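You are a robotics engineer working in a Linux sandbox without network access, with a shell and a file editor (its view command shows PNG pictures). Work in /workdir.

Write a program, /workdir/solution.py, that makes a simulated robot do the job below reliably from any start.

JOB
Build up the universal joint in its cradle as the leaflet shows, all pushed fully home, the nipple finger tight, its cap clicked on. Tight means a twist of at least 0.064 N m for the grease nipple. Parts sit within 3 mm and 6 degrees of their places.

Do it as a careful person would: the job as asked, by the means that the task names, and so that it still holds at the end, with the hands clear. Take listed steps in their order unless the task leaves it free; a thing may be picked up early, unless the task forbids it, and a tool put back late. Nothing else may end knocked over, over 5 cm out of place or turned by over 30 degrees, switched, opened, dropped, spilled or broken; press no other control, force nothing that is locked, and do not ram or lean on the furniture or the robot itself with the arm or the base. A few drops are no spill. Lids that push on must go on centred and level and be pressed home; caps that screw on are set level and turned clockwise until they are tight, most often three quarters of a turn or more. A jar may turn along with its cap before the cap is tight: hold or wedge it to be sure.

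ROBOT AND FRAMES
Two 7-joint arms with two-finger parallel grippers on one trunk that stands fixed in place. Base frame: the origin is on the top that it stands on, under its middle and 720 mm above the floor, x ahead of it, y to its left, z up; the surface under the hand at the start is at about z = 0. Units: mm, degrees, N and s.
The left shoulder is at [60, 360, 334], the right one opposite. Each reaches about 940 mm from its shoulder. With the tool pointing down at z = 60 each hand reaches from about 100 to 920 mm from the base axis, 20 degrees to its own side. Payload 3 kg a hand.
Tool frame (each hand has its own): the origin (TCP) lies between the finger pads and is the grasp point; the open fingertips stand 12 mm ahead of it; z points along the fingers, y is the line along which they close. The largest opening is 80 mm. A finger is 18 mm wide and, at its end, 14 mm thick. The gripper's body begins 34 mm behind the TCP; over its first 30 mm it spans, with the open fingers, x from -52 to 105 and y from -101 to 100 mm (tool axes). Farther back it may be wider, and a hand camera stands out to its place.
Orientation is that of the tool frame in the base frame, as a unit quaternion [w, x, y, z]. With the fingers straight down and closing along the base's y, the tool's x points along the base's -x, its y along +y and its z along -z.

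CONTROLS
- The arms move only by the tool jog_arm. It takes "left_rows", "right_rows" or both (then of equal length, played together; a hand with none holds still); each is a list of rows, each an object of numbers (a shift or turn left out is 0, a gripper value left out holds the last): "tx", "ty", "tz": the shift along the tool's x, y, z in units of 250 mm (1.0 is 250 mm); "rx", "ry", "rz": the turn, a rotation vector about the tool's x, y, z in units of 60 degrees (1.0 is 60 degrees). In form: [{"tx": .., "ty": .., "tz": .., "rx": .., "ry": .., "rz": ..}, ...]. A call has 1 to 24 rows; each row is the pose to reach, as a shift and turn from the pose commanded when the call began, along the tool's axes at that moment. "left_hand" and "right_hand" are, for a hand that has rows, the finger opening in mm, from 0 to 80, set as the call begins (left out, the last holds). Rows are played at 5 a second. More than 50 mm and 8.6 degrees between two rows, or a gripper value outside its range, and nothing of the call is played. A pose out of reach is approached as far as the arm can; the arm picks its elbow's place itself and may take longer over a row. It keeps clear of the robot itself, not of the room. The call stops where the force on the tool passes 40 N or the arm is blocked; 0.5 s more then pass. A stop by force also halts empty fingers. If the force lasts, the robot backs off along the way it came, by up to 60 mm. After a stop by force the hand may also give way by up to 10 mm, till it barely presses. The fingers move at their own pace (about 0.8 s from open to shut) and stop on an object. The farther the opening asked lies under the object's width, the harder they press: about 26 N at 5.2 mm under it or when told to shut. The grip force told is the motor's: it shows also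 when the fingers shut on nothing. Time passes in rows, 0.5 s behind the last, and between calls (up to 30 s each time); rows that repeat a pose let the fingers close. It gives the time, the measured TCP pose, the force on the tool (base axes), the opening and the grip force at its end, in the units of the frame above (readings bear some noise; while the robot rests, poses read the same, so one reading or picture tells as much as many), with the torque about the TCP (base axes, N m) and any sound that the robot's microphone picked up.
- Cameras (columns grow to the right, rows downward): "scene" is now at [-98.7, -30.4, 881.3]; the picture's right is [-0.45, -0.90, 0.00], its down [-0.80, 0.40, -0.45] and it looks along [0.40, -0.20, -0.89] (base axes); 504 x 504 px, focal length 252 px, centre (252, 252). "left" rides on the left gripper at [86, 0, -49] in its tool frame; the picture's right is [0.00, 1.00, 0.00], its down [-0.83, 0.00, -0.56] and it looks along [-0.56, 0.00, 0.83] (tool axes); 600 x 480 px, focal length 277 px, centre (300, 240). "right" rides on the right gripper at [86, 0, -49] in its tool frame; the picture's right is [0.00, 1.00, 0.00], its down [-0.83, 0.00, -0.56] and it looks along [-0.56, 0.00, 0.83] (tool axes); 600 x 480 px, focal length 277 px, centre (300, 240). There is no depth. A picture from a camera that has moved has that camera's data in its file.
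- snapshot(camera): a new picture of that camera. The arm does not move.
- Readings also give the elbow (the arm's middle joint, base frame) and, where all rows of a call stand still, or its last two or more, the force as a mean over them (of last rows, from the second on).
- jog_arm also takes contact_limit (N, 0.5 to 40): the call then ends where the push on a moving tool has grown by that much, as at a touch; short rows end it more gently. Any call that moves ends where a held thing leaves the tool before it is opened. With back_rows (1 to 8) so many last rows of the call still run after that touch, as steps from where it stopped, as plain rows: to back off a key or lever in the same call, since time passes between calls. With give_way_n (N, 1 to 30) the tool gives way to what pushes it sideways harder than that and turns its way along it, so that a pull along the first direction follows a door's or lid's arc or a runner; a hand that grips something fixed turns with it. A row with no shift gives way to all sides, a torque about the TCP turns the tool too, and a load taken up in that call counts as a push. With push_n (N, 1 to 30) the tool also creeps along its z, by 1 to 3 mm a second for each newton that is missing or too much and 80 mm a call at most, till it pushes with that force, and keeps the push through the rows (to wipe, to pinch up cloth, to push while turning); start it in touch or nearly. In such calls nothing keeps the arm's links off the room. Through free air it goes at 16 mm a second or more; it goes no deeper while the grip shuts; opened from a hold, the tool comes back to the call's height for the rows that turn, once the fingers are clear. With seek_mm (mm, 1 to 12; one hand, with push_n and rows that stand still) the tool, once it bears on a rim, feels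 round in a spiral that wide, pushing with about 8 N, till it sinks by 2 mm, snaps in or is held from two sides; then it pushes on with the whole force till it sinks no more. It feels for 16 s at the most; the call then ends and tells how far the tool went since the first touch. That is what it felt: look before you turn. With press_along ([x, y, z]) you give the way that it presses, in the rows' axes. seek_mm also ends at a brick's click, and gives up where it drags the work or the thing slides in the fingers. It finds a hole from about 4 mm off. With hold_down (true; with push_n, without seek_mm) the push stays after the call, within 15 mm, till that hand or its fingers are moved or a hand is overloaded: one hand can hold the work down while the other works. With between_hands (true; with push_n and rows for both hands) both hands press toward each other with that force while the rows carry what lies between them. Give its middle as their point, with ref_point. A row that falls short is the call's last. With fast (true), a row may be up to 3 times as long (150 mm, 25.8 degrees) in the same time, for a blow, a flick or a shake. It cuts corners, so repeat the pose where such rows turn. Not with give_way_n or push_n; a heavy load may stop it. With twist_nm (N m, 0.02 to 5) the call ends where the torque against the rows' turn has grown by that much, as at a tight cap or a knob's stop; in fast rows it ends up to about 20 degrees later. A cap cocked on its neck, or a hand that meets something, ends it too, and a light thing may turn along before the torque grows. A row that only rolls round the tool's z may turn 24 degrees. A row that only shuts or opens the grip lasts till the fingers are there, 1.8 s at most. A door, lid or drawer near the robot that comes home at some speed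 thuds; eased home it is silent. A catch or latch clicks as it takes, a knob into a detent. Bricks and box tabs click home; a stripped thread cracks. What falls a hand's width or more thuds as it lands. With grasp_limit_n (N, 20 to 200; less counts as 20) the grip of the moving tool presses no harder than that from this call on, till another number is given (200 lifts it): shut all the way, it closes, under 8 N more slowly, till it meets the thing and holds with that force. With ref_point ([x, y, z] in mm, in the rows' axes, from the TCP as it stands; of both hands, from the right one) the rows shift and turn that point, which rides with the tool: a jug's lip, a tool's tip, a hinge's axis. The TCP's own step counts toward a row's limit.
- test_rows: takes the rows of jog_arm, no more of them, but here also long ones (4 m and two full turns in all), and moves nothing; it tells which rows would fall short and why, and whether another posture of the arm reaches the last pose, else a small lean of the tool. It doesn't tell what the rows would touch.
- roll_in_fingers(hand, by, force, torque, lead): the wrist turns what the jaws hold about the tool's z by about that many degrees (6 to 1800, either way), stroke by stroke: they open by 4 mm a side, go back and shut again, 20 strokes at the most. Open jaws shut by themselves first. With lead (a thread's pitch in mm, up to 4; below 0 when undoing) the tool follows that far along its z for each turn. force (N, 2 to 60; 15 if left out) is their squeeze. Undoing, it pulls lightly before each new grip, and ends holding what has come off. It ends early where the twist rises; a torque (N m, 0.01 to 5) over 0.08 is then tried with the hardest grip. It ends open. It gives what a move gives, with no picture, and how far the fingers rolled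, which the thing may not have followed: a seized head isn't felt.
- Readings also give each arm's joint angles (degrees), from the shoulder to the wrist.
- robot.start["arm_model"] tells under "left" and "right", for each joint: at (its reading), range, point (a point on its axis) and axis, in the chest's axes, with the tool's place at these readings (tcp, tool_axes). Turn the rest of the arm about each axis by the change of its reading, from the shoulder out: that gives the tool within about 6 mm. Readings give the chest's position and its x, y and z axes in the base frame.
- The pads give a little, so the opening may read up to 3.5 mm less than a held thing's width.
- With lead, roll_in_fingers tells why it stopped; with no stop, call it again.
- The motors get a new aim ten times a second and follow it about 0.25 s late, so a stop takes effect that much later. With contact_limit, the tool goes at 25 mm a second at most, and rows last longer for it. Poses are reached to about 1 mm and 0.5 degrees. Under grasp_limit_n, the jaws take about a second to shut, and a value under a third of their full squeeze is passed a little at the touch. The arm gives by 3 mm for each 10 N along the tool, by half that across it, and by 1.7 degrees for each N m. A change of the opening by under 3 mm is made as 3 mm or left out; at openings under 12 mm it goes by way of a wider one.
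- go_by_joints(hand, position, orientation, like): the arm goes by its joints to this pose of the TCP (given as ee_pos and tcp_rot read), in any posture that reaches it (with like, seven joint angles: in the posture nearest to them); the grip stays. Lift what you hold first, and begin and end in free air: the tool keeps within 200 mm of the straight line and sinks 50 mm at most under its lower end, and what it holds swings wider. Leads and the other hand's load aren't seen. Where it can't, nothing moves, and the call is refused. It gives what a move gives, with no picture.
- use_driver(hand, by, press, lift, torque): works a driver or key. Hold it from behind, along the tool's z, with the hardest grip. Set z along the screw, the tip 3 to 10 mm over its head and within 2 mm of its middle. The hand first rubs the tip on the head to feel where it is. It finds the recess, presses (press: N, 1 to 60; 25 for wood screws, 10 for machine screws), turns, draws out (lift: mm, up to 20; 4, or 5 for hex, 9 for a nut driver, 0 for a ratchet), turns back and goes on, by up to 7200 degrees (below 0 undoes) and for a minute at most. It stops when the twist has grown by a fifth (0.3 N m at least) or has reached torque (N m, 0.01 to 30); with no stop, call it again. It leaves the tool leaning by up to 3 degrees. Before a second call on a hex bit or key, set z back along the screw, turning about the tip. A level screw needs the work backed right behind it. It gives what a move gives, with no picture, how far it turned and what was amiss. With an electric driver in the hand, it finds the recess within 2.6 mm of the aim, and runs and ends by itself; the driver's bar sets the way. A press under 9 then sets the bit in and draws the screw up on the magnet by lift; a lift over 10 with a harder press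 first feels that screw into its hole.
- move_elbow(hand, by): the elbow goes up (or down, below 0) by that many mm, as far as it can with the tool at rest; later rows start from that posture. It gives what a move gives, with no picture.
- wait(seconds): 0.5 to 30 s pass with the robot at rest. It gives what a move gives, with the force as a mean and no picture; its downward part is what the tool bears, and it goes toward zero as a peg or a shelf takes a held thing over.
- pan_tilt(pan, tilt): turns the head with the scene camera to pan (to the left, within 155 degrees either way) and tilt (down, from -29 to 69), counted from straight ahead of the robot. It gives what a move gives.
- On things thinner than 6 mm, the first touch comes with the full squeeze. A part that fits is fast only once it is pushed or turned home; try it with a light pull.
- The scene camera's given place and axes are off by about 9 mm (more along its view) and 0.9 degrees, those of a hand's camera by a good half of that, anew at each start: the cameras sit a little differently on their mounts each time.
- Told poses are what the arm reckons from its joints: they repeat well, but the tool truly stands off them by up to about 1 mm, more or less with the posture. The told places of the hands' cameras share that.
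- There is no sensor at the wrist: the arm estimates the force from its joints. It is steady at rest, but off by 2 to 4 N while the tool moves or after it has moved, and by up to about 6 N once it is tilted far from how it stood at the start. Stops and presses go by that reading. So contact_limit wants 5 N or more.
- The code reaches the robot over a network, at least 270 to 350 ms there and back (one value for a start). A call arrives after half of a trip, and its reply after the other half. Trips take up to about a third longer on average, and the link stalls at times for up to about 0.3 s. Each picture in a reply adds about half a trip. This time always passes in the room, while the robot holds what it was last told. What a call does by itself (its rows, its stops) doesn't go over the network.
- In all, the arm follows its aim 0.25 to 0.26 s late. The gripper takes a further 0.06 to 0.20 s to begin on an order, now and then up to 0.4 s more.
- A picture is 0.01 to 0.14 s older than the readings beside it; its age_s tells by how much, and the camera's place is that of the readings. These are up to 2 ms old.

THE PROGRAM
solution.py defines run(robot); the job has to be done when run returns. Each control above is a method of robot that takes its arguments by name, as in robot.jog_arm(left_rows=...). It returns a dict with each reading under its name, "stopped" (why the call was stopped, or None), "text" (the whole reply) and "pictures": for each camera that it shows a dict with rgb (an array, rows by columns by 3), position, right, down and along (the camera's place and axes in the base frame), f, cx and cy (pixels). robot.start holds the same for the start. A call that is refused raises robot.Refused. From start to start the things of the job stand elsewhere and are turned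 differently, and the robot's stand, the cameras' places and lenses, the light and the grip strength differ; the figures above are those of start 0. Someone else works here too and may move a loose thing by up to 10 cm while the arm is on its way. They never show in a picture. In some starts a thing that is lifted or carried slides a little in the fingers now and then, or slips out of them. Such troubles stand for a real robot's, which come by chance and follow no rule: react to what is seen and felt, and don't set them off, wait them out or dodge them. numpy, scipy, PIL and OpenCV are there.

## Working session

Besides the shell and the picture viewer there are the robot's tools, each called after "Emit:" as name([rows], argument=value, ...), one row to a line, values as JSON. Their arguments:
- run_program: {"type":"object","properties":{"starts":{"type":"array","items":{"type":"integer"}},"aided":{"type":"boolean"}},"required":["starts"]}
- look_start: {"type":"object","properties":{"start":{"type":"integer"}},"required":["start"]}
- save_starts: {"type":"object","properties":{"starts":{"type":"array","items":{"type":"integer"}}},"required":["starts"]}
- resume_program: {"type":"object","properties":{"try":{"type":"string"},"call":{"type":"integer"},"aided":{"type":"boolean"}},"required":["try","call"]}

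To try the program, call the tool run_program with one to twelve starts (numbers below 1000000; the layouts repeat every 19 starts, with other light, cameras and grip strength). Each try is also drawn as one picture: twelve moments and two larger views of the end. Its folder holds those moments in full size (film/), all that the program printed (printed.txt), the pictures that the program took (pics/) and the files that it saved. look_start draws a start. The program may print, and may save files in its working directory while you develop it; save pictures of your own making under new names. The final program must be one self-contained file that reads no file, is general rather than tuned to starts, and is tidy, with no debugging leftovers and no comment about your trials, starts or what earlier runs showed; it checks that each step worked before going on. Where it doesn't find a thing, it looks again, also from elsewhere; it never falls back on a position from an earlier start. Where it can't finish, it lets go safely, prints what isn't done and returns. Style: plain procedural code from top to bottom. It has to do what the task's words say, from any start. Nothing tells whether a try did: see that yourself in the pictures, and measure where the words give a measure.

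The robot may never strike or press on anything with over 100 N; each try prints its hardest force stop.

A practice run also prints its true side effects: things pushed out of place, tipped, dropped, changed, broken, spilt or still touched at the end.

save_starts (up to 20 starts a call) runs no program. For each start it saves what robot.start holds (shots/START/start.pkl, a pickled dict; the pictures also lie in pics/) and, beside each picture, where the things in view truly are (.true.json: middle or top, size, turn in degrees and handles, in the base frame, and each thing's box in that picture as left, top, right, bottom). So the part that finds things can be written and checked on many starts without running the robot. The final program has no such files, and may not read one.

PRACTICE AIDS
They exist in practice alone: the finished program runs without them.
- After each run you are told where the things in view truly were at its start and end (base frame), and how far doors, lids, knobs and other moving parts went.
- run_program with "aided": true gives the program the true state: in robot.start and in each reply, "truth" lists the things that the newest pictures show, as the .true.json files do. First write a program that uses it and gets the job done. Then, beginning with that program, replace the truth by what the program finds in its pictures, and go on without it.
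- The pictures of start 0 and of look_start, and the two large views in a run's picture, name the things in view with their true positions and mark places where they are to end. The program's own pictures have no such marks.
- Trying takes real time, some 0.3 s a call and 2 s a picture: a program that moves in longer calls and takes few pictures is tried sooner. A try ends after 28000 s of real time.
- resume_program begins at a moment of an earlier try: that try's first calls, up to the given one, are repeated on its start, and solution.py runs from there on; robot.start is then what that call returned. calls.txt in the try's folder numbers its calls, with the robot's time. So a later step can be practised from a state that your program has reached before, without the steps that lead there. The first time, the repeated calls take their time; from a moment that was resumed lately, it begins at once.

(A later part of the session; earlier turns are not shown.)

```bash
cd /workdir; cat src/80_steps.py src/90_run.py
```

```text
# ---------------------------------------------------------------- the steps

def withdraw(robot, hand, opening=None):
    """Backs the tool out along its fingers, first opening them if asked."""
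    here = aimed_pose(hand)
    waiting = [] if opening is None else [(here, 1)] * 4
    move(robot, hand, *waiting, (backed(here, 22), 8), (backed(here, 60), 20), opening=opening)


def come_down(robot, hand, goal, opening, tolerance, short=0):
    """Lines the tool up over a goal and lowers it there. Tells whether it got there, or stopped only this far short."""
    above = backed(goal, min(30, length(goal[0] - aimed_pose(hand)[0])))
    free = move(robot, hand, (above, 5), (backed(goal, 6), 5), (goal, 2), opening=opening, contact_limit=8)
    there = settle(robot, hand, tolerance) if free else length(tool_pose(hand)[0] - goal[0]) < short
    if not there:
        withdraw(robot, hand)
    return there


def feel_along(robot, hand, start, end):
    """Moves a held part from start to end in small circles that die away, so that it finds its way on or in."""
    offsets = circle(1, 4) @ upright(unit(end[0] - start[0])).T
    shares = np.arange(1, 25) / 24
    radii = np.interp((1 - shares) * length(end[0] - start[0]), (1.5, 3), (0, 1.5))
    poses = [shifted(start, (end[0] - start[0]) * shares[k] + offsets[k % 4] * radii[k]) for k in range(24)]
    return jog(robot, hand, poses, contact_limit=12)


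def tip_height(pose, opening):
    """How far the fingertips are over the ground."""
    corners = place(pose, [(x * PAD_HALF_WIDTH, y * (opening / 2 + 14), FINGERTIP) for x in (-1, 1) for y in (-1, 1)])
    return (corners - on_ground(corners))[:, 2].min()


def drag(robot, part, options):
    """Draws a part out of a tight spot with a fingertip."""
    hand, stroke = begin_best(robot, options)
    if hand is None:
        return
    before = pose_of(part)[0]
    measure_resting(take_view(robot, hand), part)
    press = shifted(stroke[1], pose_of(part)[0] - before)
    if come_down(robot, hand, shifted(press, Z * 5), 80, 1.4):
        move(robot, hand, (shifted(press, -Z * 12), 0.8), contact_limit=6)
        take_view(robot, hand)  # DEV
        drawn = shifted(aimed_pose(hand), stroke[2][0] - stroke[1][0])
        move(robot, hand, (drawn, 3), push_n=5, press_along=(-press[1][2]).tolist(), contact_limit=15)
        take_view(robot, hand)  # DEV
        STATE["aim"][hand] = None
        move(robot, hand, (shifted(aimed_pose(hand), Z * 8), 4))
        withdraw(robot, hand)


def pick_up(robot, part):
    """Takes a part from where it rests or hangs, in a grip that suits its next seat."""
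    kind = part["kind"]
    merit, axis, options = plan_carry(part)
    print('   plan', axis, len(options), round(merit, 2), round(best_merit(options), 2))  # DEV
    drags = drag_options(part) if merit < POOR_MERIT and part["on"] == "kit" else []
    if drags and best_merit(drags) - 0.7 > merit:
        print('   drag', round(best_merit(drags), 2))  # DEV
        drag(robot, part, drags)
        note_lost(part)
        return
    hand, stroke = begin_best(robot, options)
    if hand is None:
        note_lost(part)
        return
    grip = compose(inverse(pose_of(part)), stroke[1])
    opening, _, width = openings(kind, grip)
    if stroke_gaps(stroke, [opening], obstacles([part]))[0] <= 0:
        opening -= 6.5
    stroke = [compose(inverse(pose_of(part)), pose) for pose in stroke]
    view = take_view(robot, hand)
    if not (check_seat(view, part) if part["on"] == "cross" else measure_resting(view, part)):
        note_lost(part)
        return
    _, grasp, free, away = (compose(pose_of(part), pose) for pose in stroke)
    low = tip_height(grasp, opening) < 1.8 and not over_cross(grasp[0])
    if not come_down(robot, hand, shifted(grasp, Z * 3 * low), opening, 0.9 if is_pinch(grip) else 1.4, 2):
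        note_lost(part)
        return
    if low:
        move(robot, hand, (shifted(grasp, -Z * 4), 0.6), contact_limit=6)
        note_pose(part, "kit", shifted(pose_of(part), -Z * tip_height(tool_pose(hand), opening)))
    if abs(set_fingers(robot, hand, width * squashes(kind, grip)) - width + 0.7) > 2.7:
        withdraw(robot, hand, opening)
        note_lost(part)
        return
    note_pose(part, hand, pose_of(part))
    part.update(pose=(part["pose"][0] * [1, 0, 1], part["pose"][1]), seat=axis, home=False)
    part["taken at"] = part["pose"][0]
    move(robot, hand, (free, 7), (away, 20))


def tool_for(part, pose):
    """The tool pose, turned as little as can be, that gives a held part the middle and the axis of a pose."""
    tool = aimed_pose(part["on"])[1]
    tool = swing(tool @ part["pose"][1][:, 2], pose[1][:, 2]) @ tool
    return pose[0] - tool @ part["pose"][0], tool


def seating_pose(part, distance):
    return tool_for(part, seat(part["seat"], distance))


def slide_on(robot, part):
    """Moves a held part in along its seat. Rings, and cups that would not go on, feel their way over the end.

    The camera cannot tell how far from it a ring is, so one that would not go on is tried farther and nearer.
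    """
    hand, kind = part["on"], part["kind"]
    if kind in RINGS:
        sight = unit(part["pose"][0] - STATE["mount"][hand][0])
        axis = part["pose"][1][:, 2]
        part = {**part, "pose": shifted(part["pose"], (sight - axis * (sight @ axis)) * (0, 2, -2)[part["misses"] % 3])}
    start, end = (seating_pose(part, distance) for distance in (CLEAR[kind], TAKEN_TO[kind]))
    if kind in RINGS or kind == "cup" and part["misses"]:
        near, over = (seating_pose(part, JOURNAL_END + HALF[kind] + by) for by in (0.5, -10))
        if not (move(robot, hand, (start, 2), (near, 2), contact_limit=8) and feel_along(robot, hand, near, over)):
            return
        start = over
    step = max(0.9, length(end[0] - start[0]) / 20)
    move(robot, hand, (start, 2), (end, step), contact_limit=16 if kind == "cap" else 8)


def put_back(robot, part):
    """Sets a held part down, in a holder if it can. It may tip or roll then, so it counts as lost."""
    hand, kind, grip = part["on"], part["kind"], inverse(part["pose"])
    stroke = begin_best(robot, place_options(hand, part, None, grip))[1]
    if stroke is None:
        return
    rest = compose(shifted(stroke[1], -Z * 3), part["pose"])
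    if not is_pinch(grip) and not squashes(kind, grip):
        measure_held(take_view(robot, hand), part)
    end = tool_for(part, rest)
    if come_down(robot, hand, shifted(end, Z * 14), None, 1.2) and part["on"] == hand:
        feel_along(robot, hand, aimed_pose(hand), end)
        note_lost(part)
        withdraw(robot, hand, openings(kind, grip)[1])


def holds_well(view, part, cover=()):
    """Measures a held part. Tells whether it is still gripped well enough to be fitted."""
    seen = measure_held(view, part, cover)
    return not is_pinch(inverse(part["pose"])) or seen and length(part["pose"][0] - part["taken at"]) < 4


def put_on(robot, part):
    """Takes a held part to its seat, slides or presses it on and lets go."""
    hand, kind, grip = part["on"], part["kind"], inverse(part["pose"])
    for axis in [part["seat"]] + seats_for(part)[1:]:
        if axis is None or begin_best(robot, place_options(hand, part, axis, grip))[0] or part["on"] != hand:
            break
    part["seat"] = axis
    if axis is None or part["on"] != hand:
        return
    view = take_view(robot, hand)
    if not holds_well(view, part):
        part["seat"] = None
        return
    if not measure_cross(view):
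        find_cross_again(robot, [hand])
        return
    if not come_down(robot, hand, seating_pose(part, CLEAR[kind]), None, 1.2) or part["on"] != hand:
        return
    view = take_view(robot, hand)
    measure_cross(view)
    # The cap cannot be told from the nipple right behind it, so it is not measured again here.
    well_held = kind == "cap" or holds_well(view, part, moved(cross_model() + CROSS_BODY, STATE["cross"]))
    STATE["heard"] = ""
    start = seating_pose(part, CLEAR[kind])
    if well_held:
        slide_on(robot, part)
    distance = distance_out(pose_of(part), axis)
    print('   taken to', distance.round(2), STATE["heard"])  # DEV
    unsnapped = kind == "cap" and "snap" not in STATE["heard"] and part["misses"] % 3 < 2
    if part["on"] == hand and (distance > ENGAGED[kind] or unsnapped):
        move(robot, hand, (start, 4))
        withdraw(robot, hand)
        part["misses"] += 1
        if part["misses"] % 3 == 0 or not well_held:
            part["seat"] = None
        return
    if part["on"] == hand:
        note_pose(part, "cross", seat(axis, distance))
        part["fast"] = "snap" in STATE["heard"]
    withdraw(robot, hand, openings(kind, grip)[1])
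    if part["on"] == "cross":
        check_seat(take_view(robot, hand), part)


def at_goal(part):
    return part["on"] == "cross" and np.array_equal(part["seat"], part["goal"])


def check_seat(view, part, span=5, slack=1.3):
    """Measures how far out a part sits, and notes whether it is home. Tells whether it was seen."""
    kind = part["kind"]
    measure_cross(view)
    expected = distance_out(pose_of(part), part["seat"])
    seen = measure_seated(view, part, max(expected - span, HOME[kind] - 1.5), max(expected, HOME[kind]) + span)
    part["home"] = (seen and distance_out(pose_of(part), part["seat"]) < HOME[kind] + slack
                    and at_goal(part) and (part["fast"] or not part["seat"][2]))
    if not seen:
        note_lost(part)
    return seen


def line_up_push(robot, kind, axis, outer, inner, opening, without):
    """Brings the fingers down in front of a seat. Gives the hand and its pose in the frame of the seat."""
    strokes = [stroke for push in pushes_for(kind) for stroke in seat_strokes(axis, push, outer, inner)]
    hand, stroke = begin_best(robot, [option for hand in HANDS for option in ranked(hand, strokes, [opening], without)])
    if hand is not None:
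        push = compose(inverse(seat(axis, outer)), stroke[1])
        if not measure_cross(take_view(robot, hand)):
            find_cross_again(robot, HANDS)
        elif come_down(robot, hand, compose(seat(axis, outer), push), opening, 1.2):
            return hand, push
    return None, None


def push_home(robot, part):
    """Pushes a part that hangs on its seat as far as it goes."""
    kind, axis = part["kind"], part["seat"]
    outer = max(distance_out(pose_of(part), axis) + 6, 0 if axis[2] else JOURNAL_END - 4)
    hand, push = line_up_push(robot, kind, axis, outer, HOME[kind], PUSH_OPENING[kind], [part])
    if hand is None:
        return
    near, end = (compose(seat(axis, HOME[kind] + by), push) for by in (2, -7 if kind == "cap" else -2.3))
    move(robot, hand, (near, 2), (end, 0.8), contact_limit=18 if kind == "cap" else 8)
    distance = distance_out(compose(tool_pose(hand), inverse(push)), axis)
    print('   pushed to', distance.round(2), reading(hand, "wrist_force"))  # DEV
    note_pose(part, "cross", seat(axis, distance))
    part["fast"] = True
    clear = compose(seat(axis, distance + 4), push)
    move(robot, hand, (clear, 3), (backed(clear, 22), 8), (backed(clear, 60), 20))
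    check_seat(take_view(robot, hand), part, slack=2.3 if kind == "cap" else 1.3)


def slide_kit(robot, axis, by):
    """Slides the kit away from the end of a journal, with open fingers that bear on the two journals across it."""
    touch = JOURNAL_RADIUS - HALF["seal"]
    for _ in range(3):
        hand, push = line_up_push(robot, "seal", axis, touch + 6, touch + 1, 76, [])
        if hand is not None:
            distance = touch + 6
            for _ in range(3):
                missing = distance + by + 2 - touch
                if missing > 2:
                    ahead = shifted(aimed_pose(hand), -STATE["cross"][1] @ axis * missing)
                    move(robot, hand, (ahead, 3), contact_limit=32)
                    distance = distance_out(compose(tool_pose(hand), inverse(push)), axis)
            clear = compose(seat(axis, distance + 6), push)
            move(robot, hand, (clear, 3), (backed(clear, 60), 15))
            for name in ("kit", "cross"):
                STATE[name] = compose(STATE[name], (axis * (distance + 2 - touch), np.eye(3)))
            find_cross_again(robot, HANDS)
            return


def make_room(robot):
    """Slides the kit by less than 5 cm if it stands so near the base of an arm that a journal is hard to reach."""
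    centre, axes = STATE["cross"]
    facing = min(JOURNALS, key=lambda axis: axes[0] @ axis)
    part = STATE["parts"][0]
    if all(best_merit(place_options(hand, part, facing, grip)) < 0.5 for hand in HANDS for grip in grips_for("seal")):
        slide_kit(robot, facing, 36)
        sideways = np.sqrt(np.clip(44.5 ** 2 - length(STATE["cross"][0] - centre) ** 2, 0, 27 ** 2))
        slide_kit(robot, max(JOURNALS, key=lambda axis: centre[1] * axes[1] @ axis), sideways)


def screw_in(robot, part):
    """Turns the nipple, which stands in its hole, until it is finger tight."""
    distance, opening = distance_out(pose_of(part), Z), WIDTH["nipple"] + 13
    strokes = seat_strokes(Z, grips_for("nipple")[0], distance + 15, distance)
    strokes = [stroke[:3] + [spun(stroke[2], angle) for angle in (-50, 0, 50, 0)] + stroke[3:] for stroke in strokes]
    hand, stroke = begin_best(robot, [option for hand in HANDS
                                      for option in ranked(hand, strokes, [opening], [part])])
    if hand is None:
        return
    grip = compose(inverse(seat(Z, distance)), stroke[2])
    if not (check_seat(take_view(robot, hand), part)
            and come_down(robot, hand, compose(pose_of(part), grip), opening, 0.8)):
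        return
    take_view(robot, hand)  # DEV
    for _ in range(4):
        reply = robot.roll_in_fingers(hand=hand, by=720, force=15, torque=0.1, lead=1.5)
        note_reply(hand, reply)
        debug('roll', hand, reply)  # DEV
        if reply["stopped"]:
            break
    part["fast"] = "torque asked" in str(reply["stopped"])
    note_pose(part, "cross", seat(Z, distance_out(compose(tool_pose(hand), inverse(grip)), Z)))
    withdraw(robot, hand)
    check_seat(take_view(robot, hand), part)


def install(robot, part):
    """Brings a part home on its seat from wherever it is. Tells whether that worked."""
    STATE["tried"] = []
    for _ in range(20):
        if _ >= ROUNDS[0] or STATE["readings"]["t"] > ROUNDS[1]: return False  # DEV
        print('STEP', part["kind"], part["goal"], part["seat"], part["on"], STATE["readings"]["t"], 'calls', CALLS[0])  # DEV
        if part["on"] is None:
            if not search_part(robot, part):
                return dev_skip(robot, part)  # DEV
                return False
        elif part["on"] in HANDS:
            (put_back if part["seat"] is None else put_on)(robot, part)
        elif not at_goal(part):
            pick_up(robot, part)
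        elif part["kind"] == "nipple":
            screw_in(robot, part)
        else:
            push_home(robot, part)
        if part["home"]:
            return True
    return False


def inspect(robot):
    """Looks at the whole cross, and measures the outermost part on each journal."""
    outermost = {tuple(part["seat"]): part for part in parts_on("cross") if not part["seat"][2]}
    for view in look_from_above(robot, HANDS, [(STATE["cross"][0], 190)]):
        for part in outermost.values():
            check_seat(view, part, 25)


def finish(robot, parts):
    """Works on these parts until a look at the cross shows that they are all home. Gives one that is not, or None."""
    for _ in range(4):
        for part in parts:
            if not part["home"] and not install(robot, part):
                return part
        inspect(robot)
        if all(part["home"] for part in parts):
            break
    return next((part for part in parts if not part["home"]), None)


# ---------------------------------------------------------------- the job

def take_stock(start):
    STATE.update(readings=start, aim={}, heard="", tried=[], parts=list_parts())
    STATE["mount"] = {"scene": (np.zeros(3), np.eye(3)), "left": NOMINAL_MOUNT, "right": NOMINAL_MOUNT}
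    STATE["shoulder"], STATE["told offset"] = {}, {}
    for hand in HANDS:
        STATE["shoulder"][hand] = np.add(start["chest position"], start["arm_model"][hand]["point"][0])
        told_tool = compose(told_camera(start["pictures"][hand]), inverse(NOMINAL_MOUNT))
        STATE["told offset"][hand] = told_tool[0] - reading(hand, "ee_pos")


def note_cap(views):
    """Notes where the cap stands, if these pictures show it, so that the hands keep clear of it."""
    sightings = [found for view in views for found in spot(view, "cap", 70) if found[0] > 0.65]
    print('cap', [(round(float(score), 2), pose[0].round()) for score, pose in sightings])  # DEV
    if sightings:
        centre = max(sightings, key=lambda found: found[0])[1][0]
        note_pose(STATE["parts"][-1], "kit", (centre, np.eye(3)))


def build_joint(robot):
    """Does the steps of the leaflet in their order. Gives what went wrong, or None."""
    overviews = find_kit(robot)
    if not overviews:
        return "the kit was not found"
    measure_kit(overviews)
    note_cap(overviews)
    make_room(robot)
    due = []
    for kind in HOME:
        parts = [part for part in STATE["parts"] if part["kind"] == kind]
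        for part, axis in zip(share_out(parts), JOURNALS) if len(parts) > 1 else [(parts[0], Z)]:
            part["goal"] = axis
            due.append(part)
        if kind == "cap":
            note_lost(parts[0])  # It stands loose, so it is looked for anew.
        due = dev_filter(due)  # DEV
        failed = finish(robot, due)
        if failed:
            return f"a {failed['kind']} could not be fitted"
    return None


def clear_hands(robot):
    """Sets down whatever is still held, and takes both arms out of the way."""
    for _ in range(3):
        for part in parts_on(*HANDS):
            put_back(robot, part)
    for hand in HANDS:
        park(robot, hand)


def run(robot):
    robot = Counted(robot); to_log()  # DEV
    take_stock(robot.start)
    try:
        trouble = build_joint(robot)
    except robot.Refused as refusal:
        trouble = f"a move was refused ({refusal})"
    clear_hands(robot)
    if trouble:
        undone = ", ".join(part["kind"] for part in STATE["parts"] if not part["home"])
        print(f"Not finished: {trouble}. Still to be fitted: {undone}.")
    else:
        print("The universal joint is built up.")
    print('END', STATE["readings"]["t"], 'calls', CALLS[0])  # DEV
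```

```bash
cd /workdir; for f in runs/04[0-5]*/log.txt; do awk -v f=$f '/^STEP/{k=$2} /taken to/{ if(k=="nipple") printf "%s %s\n", f, $0}' $f; done | awk '{print $1,$4}' | sort -k2 -n | tail -40; echo; grep -a -A14 "^STEP nipple" runs/045_start3043/log.txt | cut -c1-220 | head -150
```

```text
runs/042_start3010/log.txt 27.34
runs/045_start3057/log.txt 27.46
runs/042_start3012/log.txt 27.63
runs/045_start3049/log.txt 27.79
runs/042_start3006/log.txt 28.03
runs/045_start3056/log.txt 28.05
runs/042_start3015/log.txt 28.07
runs/042_start3003/log.txt 28.18
runs/042_start3005/log.txt 28.18
runs/045_start3046/log.txt 28.23
runs/042_start3013/log.txt 28.26
runs/045_start3044/log.txt 28.26
runs/045_start3043/log.txt 28.35
runs/045_start3055/log.txt 28.36
runs/042_start3014/log.txt 28.41
runs/042_start3017/log.txt 28.44
runs/045_start3054/log.txt 28.47
runs/042_start3004/log.txt 28.53
runs/045_start3042/log.txt 28.54
runs/042_start3020/log.txt 28.59
runs/042_start3002/log.txt 28.6
runs/045_start3047/log.txt 28.67
runs/045_start3045/log.txt 28.72
runs/045_start3040/log.txt 28.94
runs/045_start3043/log.txt 29.13
runs/045_start3043/log.txt 29.23
runs/045_start3043/log.txt 29.65

STEP nipple [0. 0. 1.] None kit 1009.4 calls 450
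   plan [0. 0. 1.] 122 1.13 1.13
   begin right merit 1.04 at [ 432.7 -334.9   45. ] z [-0.43  0.25 -0.87] x [-0.75  0.43  0.5 ]
   goq r 1018.4 [458.8, -351.0, 96.6] e [0.1, -1.1, -0.4, 0.5] F [-0.5, 1.9, 0.4] op 47.8 0.0 J [3, 15, -6, 137, 18, 57, 13] 0  
   resting v107 nipple [ 433.36 -335.33   33.84] [ 0.62 -0.38 -0.  ] [-0.  0.  1.]      support 0.91 contrast 0.99
   jog r 1023.2 [433.3, -335.6, 45.1] e [-0.0, -0.3, 0.1, 0.3] F [-0.4, 1.0, -1.0] op 27.8 0.1 J [4, 20, -4, 141, 21, 48, 11]   
   jog r 1025.2 [433.4, -335.7, 45.2] e [0.1, -0.4, 0.2, 0.2] F [-0.4, 1.0, -1.0] op 14.2 20.7 J [4, 20, -4, 141, 21, 48, 11]   
   jog r 1027.3 [456.5, -349.2, 112.4] e [-0.4, -0.2, -0.3, 0.2] F [0.5, 1.6, -1.5] op 14.2 20.5 J [3, 12, -6, 138, 17, 59, 14]   
STEP nipple [0. 0. 1.] [0. 0. 1.] right 1027.3 calls 456
   begin right merit 0.76 at [ 328.6 -185.2  139.1] z [-0.01 -0.5  -0.86] x [-0.01 -0.86  0.5 ]
   goq r 1029.7 [356.0, -194.0, 181.9] e [-0.1, -0.3, -0.0, 0.3] F [-0.5, 0.8, -1.6] op 14.2 21.7 J [42, -7, -6, 149, -16, 64, -19] 2  
   goq r 1031.0 [329.1, -165.2, 173.4] e [0.2, -0.1, -0.2, 0.3] F [0.0, 0.3, -0.4] op 14.2 21.4 J [52, -8, -7, 153, -25, 61, -26] 2  
   held v108 nipple [-0.5   0.03  0.28] [-0.   0.2 -0. ]  0.56
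   cross v108 [ 328.58 -186.4    92.36] [ 0.02  0.04 -0.68] 0.78
   jog r 1036.7 [329.1, -186.7, 139.1] e [0.4, -0.2, -0.1, 0.2] F [-0.4, 0.7, 0.4] op 14.2 21.1 J [50, -5, -8, 156, -28, 54, -26]   
   cross v109 [ 328.69 -186.31   92.44] [ 0.    0.02 -0.76] 0.79
   held v109 nipple [-0.08  0.02  0.14] [-0.   0.7 -0. ]  0.53
   jog r 1041.8 [329.4, -186.8, 134.1] e [0.6, -0.3, 4.1, 0.2] F [-0.8, 0.2, 0.4] op 14.1 21.6 J [50, -4, -8, 156, -28, 52, -25]   stopped in row 11 (right hand): the force on the tool changed by as mu
   taken to 29.65 
   jog r 1043.1 [328.1, -186.4, 139.4] e [-0.7, 0.1, -0.1, 0.2] F [0.3, -0.8, -0.1] op 14.1 21.1 J [50, -6, -8, 157, -28, 53, -26]   
   jog r 1045.0 [328.7, -157.0, 191.8] e [-0.5, 0.1, 0.1, 0.2] F [-1.3, 0.3, -2.6] op 14.1 20.7 J [52, -10, -6, 152, -23, 63, -28]   
STEP nipple [0. 0. 1.] [0. 0. 1.] right 1045.0 calls 465
   begin right merit 0.78 at [ 328.6 -186.5  139.5] z [-0.25 -0.42 -0.87] x [-0.44 -0.75  0.49]
   goq r 1046.9 [339.3, -169.4, 174.1] e [0.6, 0.2, -0.2, 0.1] F [-1.8, 0.8, -0.6] op 14.1 21.0 J [28, -4, 11, 148, -10, 65, -14] 0  
   held v110 nipple [-0.21 -0.    0.33] [-0.  -0.1 -0. ]  0.83
   cross v110 [ 328.46 -185.93   92.3 ] [ 0.02  0.01 -0.47] 0.81
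   jog r 1052.4 [328.4, -187.1, 139.3] e [-0.0, -0.9, -0.4, 0.2] F [-1.0, 0.7, -1.0] op 14.1 21.1 J [28, -2, 10, 152, -12, 58, -13]   
   cross v111 [ 328.37 -185.91   92.47] [ 0.05 -0.06 -0.49] 0.78
   held v111 nipple [-0.09 -0.01  0.17] [-0.   0.5 -0. ]  0.82
   jog r 1057.5 [328.7, -186.6, 134.3] e [0.5, -0.4, 3.7, 0.2] F [-1.2, -0.1, 0.3] op 14.1 20.7 J [28, -1, 10, 152, -12, 57, -13]   stopped in row 11 (right hand): the force on the tool changed by as mu
   taken to 29.23 
   jog r 1058.9 [327.7, -185.6, 140.2] e [-0.5, 0.6, 0.1, 0.5] F [-1.1, 0.2, -1.5] op 14.1 20.7 J [28, -2, 10, 152, -12, 58, -13]   
   jog r 1060.8 [342.8, -160.5, 192.4] e [-0.2, 0.7, -0.2, 0.2] F [-1.0, -0.6, -0.9] op 14.1 21.4 J [28, -6, 11, 145, -9, 68, -14]   
STEP nipple [0. 0. 1.] [0. 0. 1.] right 1060.8 calls 473
   begin right merit 0.77 at [ 328.  -186.   140.1] z [-0.48  0.   -0.87] x [-0.87  0.01  0.48]
   goq r 1063.0 [347.5, -185.6, 175.3] e [0.1, 0.5, 0.2, 0.2] F [0.7, 1.0, -0.9] op 14.1 21.1 J [44, -6, -18, 149, 12, 63, 18] 2  
   held v112 nipple [-0.2  -0.06  0.23] [0.1 0.2 0.1]  0.87
   cross v112 [ 328.16 -185.61   92.35] [ 0.01 -0.02 -0.03] 0.86
   jog r 1068.2 [327.6, -185.6, 140.0] e [-0.1, 0.0, -0.2, 0.2] F [0.1, 1.2, 1.7] op 14.1 21.2 J [44, -3, -17, 153, 14, 57, 17]   
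   cross v113 [ 328.42 -185.67   92.6 ] [0.06 0.03 0.04] 0.84
   held v113 nipple [-0.14  0.01  0.13] [0.  0.2 0. ]  0.85
   jog r 1073.5 [328.1, -185.8, 134.8] e [0.2, -0.1, 3.6, 0.4] F [-0.7, 0.5, 2.6] op 14.1 21.3 J [44, -2, -17, 153, 15, 56, 16]   stopped in row 11 (right hand): the force on the tool changed by as mu
   taken to 29.13 
   jog r 1074.8 [327.6, -185.8, 140.4] e [-0.3, -0.1, -0.3, 0.4] F [-1.1, 1.1, 0.5] op 14.1 21.3 J [44, -4, -17, 154, 14, 56, 17]   
   jog r 1076.7 [356.6, -186.8, 193.6] e [-0.1, -0.7, 0.3, 0.4] F [0.2, -0.3, -0.8] op 14.1 21.1 J [42, -7, -18, 147, 11, 66, 19]   
STEP nipple [0. 0. 1.] None right 1076.7 calls 481
   begin right merit 0.78 at [ 432.2 -335.4   49.9] z [-0.42 -0.24 -0.88] x [-0.76 -0.44  0.48]
   goq r 1078.8 [457.8, -321.3, 102.3] e [0.6, -0.2, -0.2, 0.1] F [-0.8, 0.6, 0.5] op 14.1 21.3 J [18, 14, -9, 137, -9, 56, -14] 0  
   held v114 nipple [-0.14  0.06  0.19] [-0.   0.2 -0. ]  0.81
   jog r 1083.4 [432.2, -335.2, 61.4] e [0.0, 0.3, 0.2, 0.1] F [-0.3, 0.2, 0.9] op 14.1 21.3 J [17, 17, -9, 142, -10, 48, -13]   
   jog r 1089.2 [432.6, -335.8, 46.9] e [0.4, -0.3, -0.3, 0.1] F [-0.1, 0.9, 0.2] op 14.1 21.1 J [17, 20, -9, 141, -10, 46, -13]   
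   jog r 1092.0 [457.5, -321.5, 100.3] e [0.5, -0.2, 0.4, 0.1] F [-0.4, 0.7, -1.1] op 24.0 0.2 J [18, 14, -8, 137, -9, 56, -14]   
STEP nipple [0. 0. 1.] None None 1092.0 calls 487
   begin right merit 0.97 at [ 360.4 -132.9  302.8] z [-0.28 -0.48 -0.83] x [-0.41 -0.72  0.56]
   goq r 1095.2 [359.8, -132.8, 302.7] e [-0.6, 0.1, -0.1, 0.3] F [0.6, -0.2, 1.1] op 24.0 0.0 J [50, -7, -7, 130, -10, 90, -14] 0  
   kit [ 328.49 -185.4    94.76] [-0.08  0.06 -0.11] [0.88]
   begin left merit 0.89 at [ 323.7 -344.6  132.9] z [ 0.48 -0.28 -0.83] x [ 0.72 -0.41  0.56]
   goq r 1106.0 [377.3, -210.9, 489.3] e [0.0, -0.3, 0.7, 0.5] F [-0.7, 1.3, -1.6] op 24.0 0.0 J [33, -26, -4, 120, -5, 103, -7] 0  
   goq r 1107.7 [287.5, -298.9, 646.4] e [-0.6, -0.1, 0.6, 0.2] F [0.1, -0.4, -2.0] op 24.0 0.0 J [15, -45, 0, 110, 0, 115, 0] 0  
   goq l 1110.1 [605.2, 296.5, 388.7] e [-0.6, 1.5, -0.2, 0.2] F [-0.7, -1.8, -1.5] op 47.5 0.1 J [9, -5, 2, 117, -14, 63, -31] 1  
   goq l 1112.4 [634.2, 79.0, 325.9] e [-0.3, 1.4, -0.3, 0.2] F [-0.8, -2.3, -2.3] op 47.5 0.1 J [27, 11, 4, 109, -29, 52, -52] 1  
   goq l 1114.2 [542.3, -162.5, 240.0] e [-0.3, 0.0, -0.4, 0.2] F [0.5, -2.8, -4.0] op 47.5 0.1 J [47, 27, 4, 101, -43, 40, -72] 0  
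   goq l 1116.0 [323.3, -344.1, 132.6] e [-0.4, 0.5, -0.3, 0.3] F [2.1, -1.7, -0.9] op 47.5 0.1 J [67, 42, 4, 93, -56, 29, -94] 0  
   jog l 1118.3 [323.4, -344.2, 132.6] e [-0.3, 0.4, -0.3, 0.1] F [2.0, -1.9, -0.8] op 80.0 0.0 J [67, 42, 4, 93, -56, 29, -94]   
   jog l 1121.9 [426.7, -370.0, 132.4] e [-0.3, -0.5, -0.5, 0.1] F [0.1, 0.0, -0.2] op 80.0 0.0 J [59, 53, 7, 75, -50, 31, -109]   
   jog l 1124.8 [438.0, -263.6, 132.9] e [0.1, 0.2, 0.0, 0.1] F [1.0, -2.4, -0.3] op 80.0 0.0 J [56, 38, 2, 101, -59, 19, -100]   
   examined [ 434. -336.   26.] [116, 117, 118] None [('grease nipple', [434.0, -336.0, 33.0], -30.0, 0)]
--
STEP nipple [0. 0. 1.] None kit 1124.8 calls 504
   plan [0. 0. 1.] 129 1.13 1.13
   begin left merit 1.10 at [ 434.  -336.3   44. ] z [ 0.26  0.   -0.96] x [ 0.96 -0.    0.26]
   goq l 1140.2 [417.7, -336.6, 101.9] e [-0.4, -0.1, 0.1, 0.2] F [1.4, -1.7, 0.1] op 80.0 0.0 J [67, 56, -3, 68, -15, 51, -105] 2  
   resting v119 nipple [ 433.71 -336.08   33.66] [-0.31  0.2  -0.  ] [-0. -0.  1.]      support 0.88 contrast 0.98
   jog l 1145.1 [433.5, -336.4, 44.0] e [-0.2, -0.3, 0.0, 0.2] F [-0.1, -3.1, -0.7] op 27.4 0.1 J [66, 64, -3, 61, -15, 49, -106]   
   jog l 1146.8 [433.4, -336.3, 43.8] e [-0.3, -0.2, -0.2, 0.2] F [-0.3, -3.1, -0.5] op 16.0 21.1 J [66, 64, -3, 61, -15, 49, -106]   
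   jog l 1148.8 [419.3, -335.6, 116.8] e [-0.3, 0.6, -0.3, 0.2] F [2.6, -2.4, -2.6] op 16.0 20.7 J [66, 55, -2, 68, -16, 52, -106]   
STEP nipple [0. 0. 1.] [0. 0. 1.] left 1148.8 calls 510
   begin left merit 0.85 at [ 327.8 -185.7  137.8] z [ 0.23  0.13 -0.97] x [0.84 0.48 0.26]
   goq l 1150.7 [369.6, -276.4, 173.6] e [-0.4, 0.4, 0.4, 0.3] F [0.6, -2.6, -2.5] op 16.0 20.7 J [70, 37, -4, 90, -16, 53, -89] 0  
   goq l 1152.4 [318.8, -191.1, 176.8] e [-0.0, -0.1, 0.4, 0.1] F [0.9, -2.3, -1.7] op 16.0 21.0 J [74, 23, -6, 112, -17, 49, -71] 2  
   held v120 nipple [0.46 0.04 0.52] [0.1 0.2 0. ]  0.77
   cross v120 [ 328.57 -186.12   93.14] [-0.04  0.03 -0.23] 0.81
   jog l 1157.7 [327.9, -186.5, 139.1] e [0.1, -0.0, 0.4, 0.2] F [1.6, -1.1, -0.2] op 16.0 21.0 J [72, 26, -6, 113, -17, 44, -70]   
   cross v121 [ 328.46 -186.2    93.54] [-0.08 -0.04 -0.2 ] 0.8
   held v121 nipple [-0.29 -0.02  0.21] [0.1 0.3 0. ]  0.76
   jog l 1163.4 [327.9, -186.6, 132.7] e [-0.0, -0.2, 2.9, 0.2] F [0.2, -0.5, 6.3] op 16.0 21.0 J [72, 27, -6, 113, -18, 44, -70]   
   taken to 28.35 
   jog l 1166.7 [315.0, -193.8, 188.2] e [0.4, 0.0, 0.3, 0.2] F [0.7, -2.3, -2.6] op 24.0 0.1 J [73, 22, -4, 111, -17, 50, -70]   
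   cross v122 [ 328.53 -186.02   92.9 ] [-0.03  0.02 -0.2 ] 0.83
   seated v122 nipple [0. 0. 1.] 28.35 tilt 0.2      support 0.90 contrast 0.86
STEP nipple [0. 0. 1.] [0. 0. 1.] cross 1166.7 calls 519
   begin left merit 0.98 at [ 328.6 -186.   144.7] z [-0. -0. -1.] x [ 0.5   0.86 -0.  ]
   goq l 1170.6 [328.2, -186.0, 184.7] e [-0.4, -0.0, -0.0, 0.1] F [-2.6, -1.2, -2.2] op 24.0 0.1 J [63, 21, 0, 114, 0, 46, -56] 0  
   cross v123 [ 328.41 -186.34   93.16] [-0.02  0.02 -0.25] 0.8
   seated v123 nipple [0. 0. 1.] 28.29 tilt 0.3      support 0.93 contrast 0.86
   jog l 1176.5 [328.8, -186.4, 130.0] e [0.4, -0.1, 0.1, 0.3] F [2.0, -0.9, -1.1] op 28.0 0.1 J [63, 26, 1, 114, -1, 40, -56]   
   roll l 1225.4 [329.4, -185.7, 127.1] e  F [-1.0, -0.2, 0.4] op 24.3 0.0 J [42, 28, 22, 114, -15, 41, -47]  {'fingers rolled': 720.0, 'strokes': 6} 
   roll l 1262.1 [329.0, -185.8, 125.9] e  F [-0.8, -1.9, 0.2] op 24.3 0.1 J [20, 37, 46, 112, -37, 47, -146]  {'fingers rolled': 483.0, 'strokes': 5} the twist at the wrist rose to the torque asked for
   jog l 1264.0 [329.6, -185.8, 185.9] e [0.3, 0.5, 0.0, 0.0] F [-0.1, -0.2, -0.7] op 24.3 0.1 J [16, 32, 51, 112, -31, 52, -149]   
   cross v125 [ 328.37 -185.91   93.22] [-0.04 -0.04 -0.21] 0.76
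   seated v125 nipple [0. 0. 1.] 23.74 tilt 0.2      support 0.82 contrast 0.86
   begin left merit 0.96 at [ 298.6 -132.   200.3] z [ 0.28 -0.48 -0.83] x [ 0.41 -0.72  0.56]
   goq l 1268.7 [292.8, -181.6, 182.6] e [-0.1, 0.4, -0.4, 0.2] F [0.9, -2.4, 0.3] op 24.3 0.0 J [26, 23, 42, 119, -22, 44, -156] 1  
   goq l 1271.2 [286.4, -151.6, 204.7] e [-1.0, -0.4, 0.7, 0.1] F [0.4, -1.5, 0.5] op 24.3 0.0 J [74, 7, -8, 141, -6, 9, -170] 3  
   goq l 1272.7 [298.3, -131.8, 200.3] e [-0.3, 0.2, -0.0, 0.3] F [2.1, -0.3, 1.5] op 24.3 0.0 J [86, 8, -21, 148, 2, -9, -176] 2  
```

```bash
cd /workdir; cat src/55_models.py; grep -n "HOME\b.*=\|^HALF\|^WIDTH\|^RADIUS\|CROSS_BODY =" src/*.py
```

```text
# ---------------------------------------------------------------- what things look like

def rims(*pairs):
    return [(Z * z, Z, 0, radius, 0) for z, radius in pairs]


def tube(low, high, outer, inner=0):
    return [(Z * (low + high) / 2, Z, (high - low) / 2, outer, inner)]


def ring(half, outer, inner):
    return tube(-half, half, outer, inner) + rims(*itertools.product((-half, half), (outer, inner)))


JOURNAL_TIP = tube(45, 61.5, 11) + rims((61.5, 11), (64, 9.2))
JOURNAL_TUBES = tube(9.5, 30.5, 15) + tube(30.5, 61.5, 11) + rims((30.5, 15), (30.5, 11), (61.5, 11), (64, 9.2))
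CROSS_TUBES = (rims((CROSS_TOP, 18), (CROSS_TOP, 6.6))
               + [piece for axis in JOURNALS for piece in moved(JOURNAL_TUBES, (np.zeros(3), upright(axis)))])
CROSS_BODY = (tube(-15, 15, 19) + tube(-12, 12, 21) + tube(-7, 7, 23.5) + [(*pin, 0) for pin in PINS]
              + [(axis * 62.7, axis, 1.3, 9.2, 0) for axis in JOURNALS])
CRADLE_TUBES = rims((BOARD_TOP + 6, 42))
PART_TUBES = {"dust ring": ring(2.5, 18, 11.3),
              "seal": ring(3, 17.5, 11.3),
              "cup": tube(-12.7, 12.7, 19) + rims((-13.5, 18.2), (-13.5, 14.3), (-12.7, 19), (9, 19), (13.5, 18.2)),
              "nipple": (tube(-12.5, -5, 5.8) + tube(-5, 2.5, 7.3) + tube(3, 12.5, 2.4)
                         + rims((-13, 5.8), (3, 7.15), (3, 4.2), (9.9, 3.4), (13, 2.4))),
              "cap": tube(-7, 4.8, 7) + tube(4.8, 7, 5.6) + rims((-7, 7.1), (4.8, 7.1), (7, 5.6))}

# Weights of red, green and blue that bring out a colour. The grey of a cup only stands out against the board.
TINTS = {"red": (1.0, -1.5, 0.0), "blue": (-1.0, 0.0, 1.0), "yellow": (-0.35, 1.7, -1.35),
         "warm": (0.5, 0.5, -1.0), "grey": (-0.5, -0.5, 1.0)}
TINT_RANGE = {"yellow": (0.09, 0.205), "red": (-0.02, 0.2), "grey": (-0.115, -0.08)}
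COLOUR = {"dust ring": "yellow", "seal": "red", "cup": "grey", "nipple": "yellow", "cap": "yellow"}
COLOURFUL = ("dust ring", "seal", "nipple", "cap")


def tint(view, colour, points):
    """How much of a colour the picture shows at these points."""
    if colour not in view:
        view[colour] = (view["image"] @ np.float32(TINTS[colour]) / (view["image"].sum(axis=-1) + 30))[..., None]
    return sample(view[colour], project(view, points))[..., 0]


def colour_contrast(view, kind, pose, cover=(), shifts=np.zeros((1, 3))):
    """For each shift of a part, by how much (up to 1) it has more of its colour than what lies round it."""
    shares = []
    for points in silhouette(view, moved(PART_TUBES[kind], pose), cover):
        tints = tint(view, COLOUR[kind], points[::len(points) // 80 + 1] + shifts[:, None]) if len(points) else [[0]]
        shares.append(np.interp(tints, TINT_RANGE[COLOUR[kind]], (0, 1)).mean(axis=1))
    return shares[0] - shares[1]


def is_seen(view, kind, pose, cover, least):
    """Whether a picture shows a part in this pose: by its outline, and by this much of its colour if it has one."""
    share = support(view, moved(PART_TUBES[kind], pose), cover)
    evidence = colour_contrast(view, kind, pose, cover)[0] if kind in COLOURFUL else share
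    print(f'      support {share:.2f} contrast {evidence:.2f}')  # DEV
    shown(view, moved(PART_TUBES[kind], pose), cover)  # DEV
    return share > 0.4 and evidence > least


def circle(radius, count):
    return about(Z, np.arange(count) * 360 / count) @ (X * radius)


def tubes_of(parts):
    return [piece for part in parts for piece in moved(PART_TUBES[part["kind"]], pose_of(part))]


def known_tubes(without=()):
    return moved(CROSS_TUBES + CROSS_BODY, STATE["cross"]) + tubes_of(others(parts_on("kit", "cross"), without))


def with_image(view, image, **more):
    more['n'] = view.get('n')  # DEV
    kept = {key: view[key] for key in ("camera", "tool", "focal", "middle", "opening")}
    return {**kept, "image": np.float32(image), **more}


def deglared(view, kind):
    """A copy of a view in which, for a dust ring, glare has the colour of brass."""
    image = view["image"].copy()
    if kind == "dust ring":
        image[..., 2] *= np.interp(image[..., :2].min(axis=-1), (210, 235), (1, 0.5))
    return with_image(view, image)


def wiped(view, kind, tubes):
    """A copy of a view without these tubes. For a cup, which has no colour to go by, only strong edges count."""
    known = np.zeros(view["image"].shape[:2], np.uint8)
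    for centre, axis, half, radius, _ in tubes:
        rim = centre + circle(radius + 1, 12) @ upright(axis).T
        fill_hull(known, view, np.vstack([rim + axis * (half + 1), rim - axis * (half + 1)]), 1)
    image = cv2.inpaint(deglared(view, kind)["image"].astype(np.uint8), known, 3, cv2.INPAINT_TELEA)
    return with_image(view, image, grain=200 if kind == "cup" else 30)


def cross_model():
    """The cross and the parts that are home on it, in its own frame."""
    fitted = [part for part in parts_on("cross") if part["home"]]
    return CROSS_TUBES + moved(tubes_of(fitted), inverse(STATE["cross"]))


def cross_cover():
    """What else may hide the edges of the cross."""
    loose = [part for part in parts_on("cross", *HANDS) if not part["home"]]
    return moved(CROSS_BODY, STATE["cross"]) + tubes_of(loose)

src/30_room.py:20:RADIUS = {"dust ring": 18.0, "seal": 17.5, "cup": 19.0, "nipple": 8.5, "cap": 7.0}
src/30_room.py:21:HALF = {"dust ring": 2.5, "seal": 3.0, "cup": 13.5, "nipple": 13.0, "cap": 7.0}
src/30_room.py:22:WIDTH = {"dust ring": 36.0, "seal": 35.0, "cup": 38.0, "nipple": 15.0, "cap": 14.0}
src/30_room.py:23:HOME = {"dust ring": 33.5, "seal": 39.0, "cup": 55.5, "nipple": 23.0, "cap": 33.0}
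src/55_models.py:20:CROSS_BODY = (tube(-15, 15, 19) + tube(-12, 12, 21) + tube(-7, 7, 23.5) + [(*pin, 0) for pin in PINS]
src/80_steps.py:232:    near, end = (compose(seat(axis, HOME[kind] + by), push) for by in (2, -7 if kind == "cap" else -2.3))
```

```bash
cd /workdir; sed -n 1,195p src/30_room.py
```

```text
# ---------------------------------------------------------------- the kit

# The kit's frame lies in the middle of the cross: z up, x the way that the closed ends of the cups face.
BOARD_TOP = -79.0
BOARD_THICKNESS = 15.0
BOARD_CORNERS = np.array([[-120.0, -264.0], [160.0, 256.0]])
JOURNALS = np.array([-X, Y, X, -Y])
JOURNAL_END = 64.0
JOURNAL_RADIUS = 11.0
CROSS_TOP = 17.0
TALLEST = 265.0
PINS = [((x, y, -5), Z, 13, 3) for x in (-19.5, 19.5) for y in (-19.5, 19.5)]
CROSS_CYLINDERS = ([((0, 0, -76), Z, 3, 42), ((0, 0, -45), Z, 28, 28), ((0, 0, 0), Z, CROSS_TOP, 22)] + PINS
                   + [((0, 0, 0), axis, half, radius) for axis in (X, Y) for half, radius in ((64, 11), (31, 15))])
NIPPLE_CYLINDERS = [((0, 0, -5.25), Z, 7.75, 8.5), ((0, 0, 0), Z, 13, 4)]

# For each kind of part: its radius, half its length, its width across, and how far from the middle of the cross
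# it sits when home.
RADIUS = {"dust ring": 18.0, "seal": 17.5, "cup": 19.0, "nipple": 8.5, "cap": 7.0}
HALF = {"dust ring": 2.5, "seal": 3.0, "cup": 13.5, "nipple": 13.0, "cap": 7.0}
WIDTH = {"dust ring": 36.0, "seal": 35.0, "cup": 38.0, "nipple": 15.0, "cap": 14.0}
HOME = {"dust ring": 33.5, "seal": 39.0, "cup": 55.5, "nipple": 23.0, "cap": 33.0}
RINGS = ("dust ring", "seal")
HOLDERS = {"dust ring": [(x, 149.0, -61.0) for x in (99.0, 41.0, -17.0, -75.0)],
           "seal": [(x, 229.0, -61.5) for x in (99.0, 41.0, -17.0, -75.0)],
           "cup": [(x, y, -60.0) for x in (20.0, -65.0) for y in (-229.0, -149.0)],
           "nipple": [(105.0, -150.0, -61.0)],
           "cap": []}
FREE_SPOTS = [(110.0, 60.0, BOARD_TOP), (110.0, -70.0, BOARD_TOP), (-70.0, 85.0, BOARD_TOP)]

# A part is a dict: its kind, what it is "on" (the kit, the cross, a hand, or None if it is lost), its pose there,
# the axes of the cross that are its goal and its seat for now, how often it would not go on, whether it is fast
# (tight or clicked on), and whether it is home. A part's z is its own axis, which points away from the cross.


def upright(axis):
    """Axes with z along a direction and x as far up as can be."""
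    side = unit(np.cross(axis, Z)) if abs(axis[2]) < 0.99 else unit(np.cross(axis, X))
    return np.column_stack([np.cross(side, axis), side, axis])


def holder_poses(kind):
    return [(np.array(centre), about(Z, 30) if kind == "nipple" else upright(X)) for centre in HOLDERS[kind]]


def list_parts():
    """All parts in the order of the leaflet. The cap has no holder, so it has yet to be found."""
    return [{"kind": kind, "on": "kit" if HOLDERS[kind] else None, "pose": pose, "goal": None, "seat": None,
             "misses": 0, "fast": False, "home": False}
            for kind in HOLDERS for pose in holder_poses(kind) or [(X * 20, np.eye(3))]]


def frame_of(name):
    return tool_pose(name) if name in HANDS else STATE[name or "kit"]


def pose_of(part):
    return compose(frame_of(part["on"]), part["pose"])


def note_pose(part, on, pose):
    part.update(on=on, pose=compose(inverse(frame_of(on)), pose))


def note_lost(part):
    """A lost part keeps the pose in which it was last known."""
    note_pose(part, None, pose_of(part))
    part.update(home=False, fast=False)


def is_pinch(grip):
    """Whether the fingers close along the axis of the part."""
    return abs(grip[1][2, 1]) > 0.7


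def width_in(kind, grip):
    return 2 * HALF[kind] if is_pinch(grip) else WIDTH[kind]


def parts_on(*names):
    return [part for part in STATE["parts"] if part["on"] in names]


def others(parts, without):
    return [part for part in parts if not any(part is gone for gone in without)]


def holder_cylinders():
    slots = [((x + side * 5, y, BOARD_TOP + 5.5), Y, 20, 4.5)
             for x, y, _ in HOLDERS["dust ring"] + HOLDERS["seal"] for side in (-1, 1)]
    frames = [wall for x, y, _ in HOLDERS["cup"] for side in (-1, 1)
              for wall in (((x, y + side * 18.5, BOARD_TOP + 5), X, 19.5, 2.5),
                           ((x + side * 17, y, BOARD_TOP + 6), Y, 20.5, 3))]
    stands = [((x, y, BOARD_TOP), Z, 13, 14) for x, y, _ in HOLDERS["nipple"]]
    return moved(slots + frames + stands, STATE["kit"])


def obstacles(without=()):
    """The cross, the holders and the parts, as cylinders."""
    things = moved(CROSS_CYLINDERS, STATE["cross"]) + holder_cylinders()
    for part in others(parts_on("kit", "cross"), without):
        shape = [((0, 0, 0), Z, HALF[part["kind"]], RADIUS[part["kind"]])]
        things += moved(NIPPLE_CYLINDERS if part["kind"] == "nipple" else shape, pose_of(part))
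    return things


def off_board(points):
    """How far points lie beside the board."""
    flat = place(inverse(STATE["kit"]), points)[..., :2]
    return length(flat - np.clip(flat, *BOARD_CORNERS))


def over_cross(points):
    return length((points - STATE["cross"][0])[..., :2]) < 35


def on_ground(points):
    """The points under these on the board, on the table or on top of the cross."""
    level = np.where(over_cross(points), CROSS_TOP, BOARD_TOP - BOARD_THICKNESS * (off_board(points) > 0))
    return points + np.multiply.outer(STATE["kit"][0][2] + level - points[..., 2], Z)


def resting_poses(kind, spot, pitches, step):
    """Poses in which a part touches the ground at a spot, with its axis pitched from the upright by these angles."""
    return [(spot + Z * (HALF[kind] * abs(axis[2]) + WIDTH[kind] / 2 * length(axis[:2])), upright(axis))
            for pitch in pitches
            for axis in about(Z, np.arange(0, 360, step if pitch % 180 else 360)) @ about(Y, pitch) @ Z]


def board_gap(balls):
    """The gap to the board and the table."""
    above = balls[0][..., 2] - STATE["kit"][0][2] - BOARD_TOP
    gaps = np.minimum(np.hypot(off_board(balls[0]), np.maximum(above, 0)), above + BOARD_THICKNESS)
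    return (gaps - balls[1]).min(axis=1)


def clutter_height(points, radii, near):
    """How tall the things may be that stand round the board: the farther off, the taller.

    Near the board they are taken to be this tall at most, but beyond the row of seals the bench goes on.
    """
    x, y = np.moveaxis(place(inverse(STATE["kit"]), points)[..., :2], -1, 0)
    beyond, off = y > BOARD_CORNERS[1, 1], off_board(points)
    height = np.clip(1.3 * (off + beyond * radii / 2 - 25), 0, np.maximum(near, beyond * 85))
    return np.maximum(height, np.minimum(2 * (off - 130), TALLEST) * (beyond | (x > 0)))


def ground_gap(balls, near=TALLEST):
    """The gap to the board and to whatever may stand round it."""
    above = balls[0][..., 2] - STATE["kit"][0][2] - BOARD_TOP
    return (above - balls[1] - clutter_height(*balls, near)).min(axis=1)


def tool_frames(poses):
    return [tuple(np.array(column) for column in zip(*poses))]


def grasp_gaps(poses, openings, things):
    """How clear of these things the hand is in each of these poses, and how clear its fingers are.

    The first figure is below zero if anything would touch, the ground included.
    """
    frame = tool_frames(poses)
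    body = balls_of(frame, [HAND_BALLS])
    fingers = balls_of(frame, [np.vstack([finger_balls(opening) for opening in openings])])
    body_gap, finger_gap = np.minimum(cylinder_gap(body, things), ground_gap(body, 15)), cylinder_gap(fingers, things)
    return np.where(np.minimum(finger_gap, board_gap(fingers)) < 0, -1, body_gap - 3), finger_gap


def stroke_gaps(stroke, openings, things):
    """How clear the hand and its fingers stay on their way through these poses."""
    if grasp_gaps(stroke[:2], openings, things)[0].min() < 0:
        return -1, -1
    poses = [pose for a, b in zip(stroke, stroke[1:]) for pose in line(a, b, 12)]
    return np.min(grasp_gaps(poses, openings, things), axis=1)


def arm_gap(frames, things):
    """How clear forearm and wrist are of these things and of the board, for each posture."""
    balls = balls_of(frames[2:], [FOREARM_BALLS, WRIST_BALLS, FLANGE_BALLS])
    return np.minimum(cylinder_gap(balls, things), board_gap(balls))


def travel_slack(hand, joints, things):
    """For many postures, how much more room of each sort there is than travelling needs."""
    frames = link_frames(hand, joints)
    load = [(*part["pose"][0], 22) for part in parts_on(hand)]
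    tool = np.vstack([HAND_BALLS, finger_balls(reading(hand, "opening"))[::2]] + load)
    balls = balls_of(frames[3:], [WRIST_BALLS, FLANGE_BALLS, tool])
    reach = 800 - length(frames[-1][0][:, :2] - STATE["kit"][0][:2] * 0.5)
    rooms = np.c_[cylinder_gap(balls, things), board_gap(balls), ground_gap(balls, 15), ground_gap(balls), reach]
    from_robot = robot_gap(hand, frames, reading(other_hand(hand), "joint angles"))
    return np.c_[rooms - 30, arm_gap(frames, things) - 45, from_robot - 40]
```

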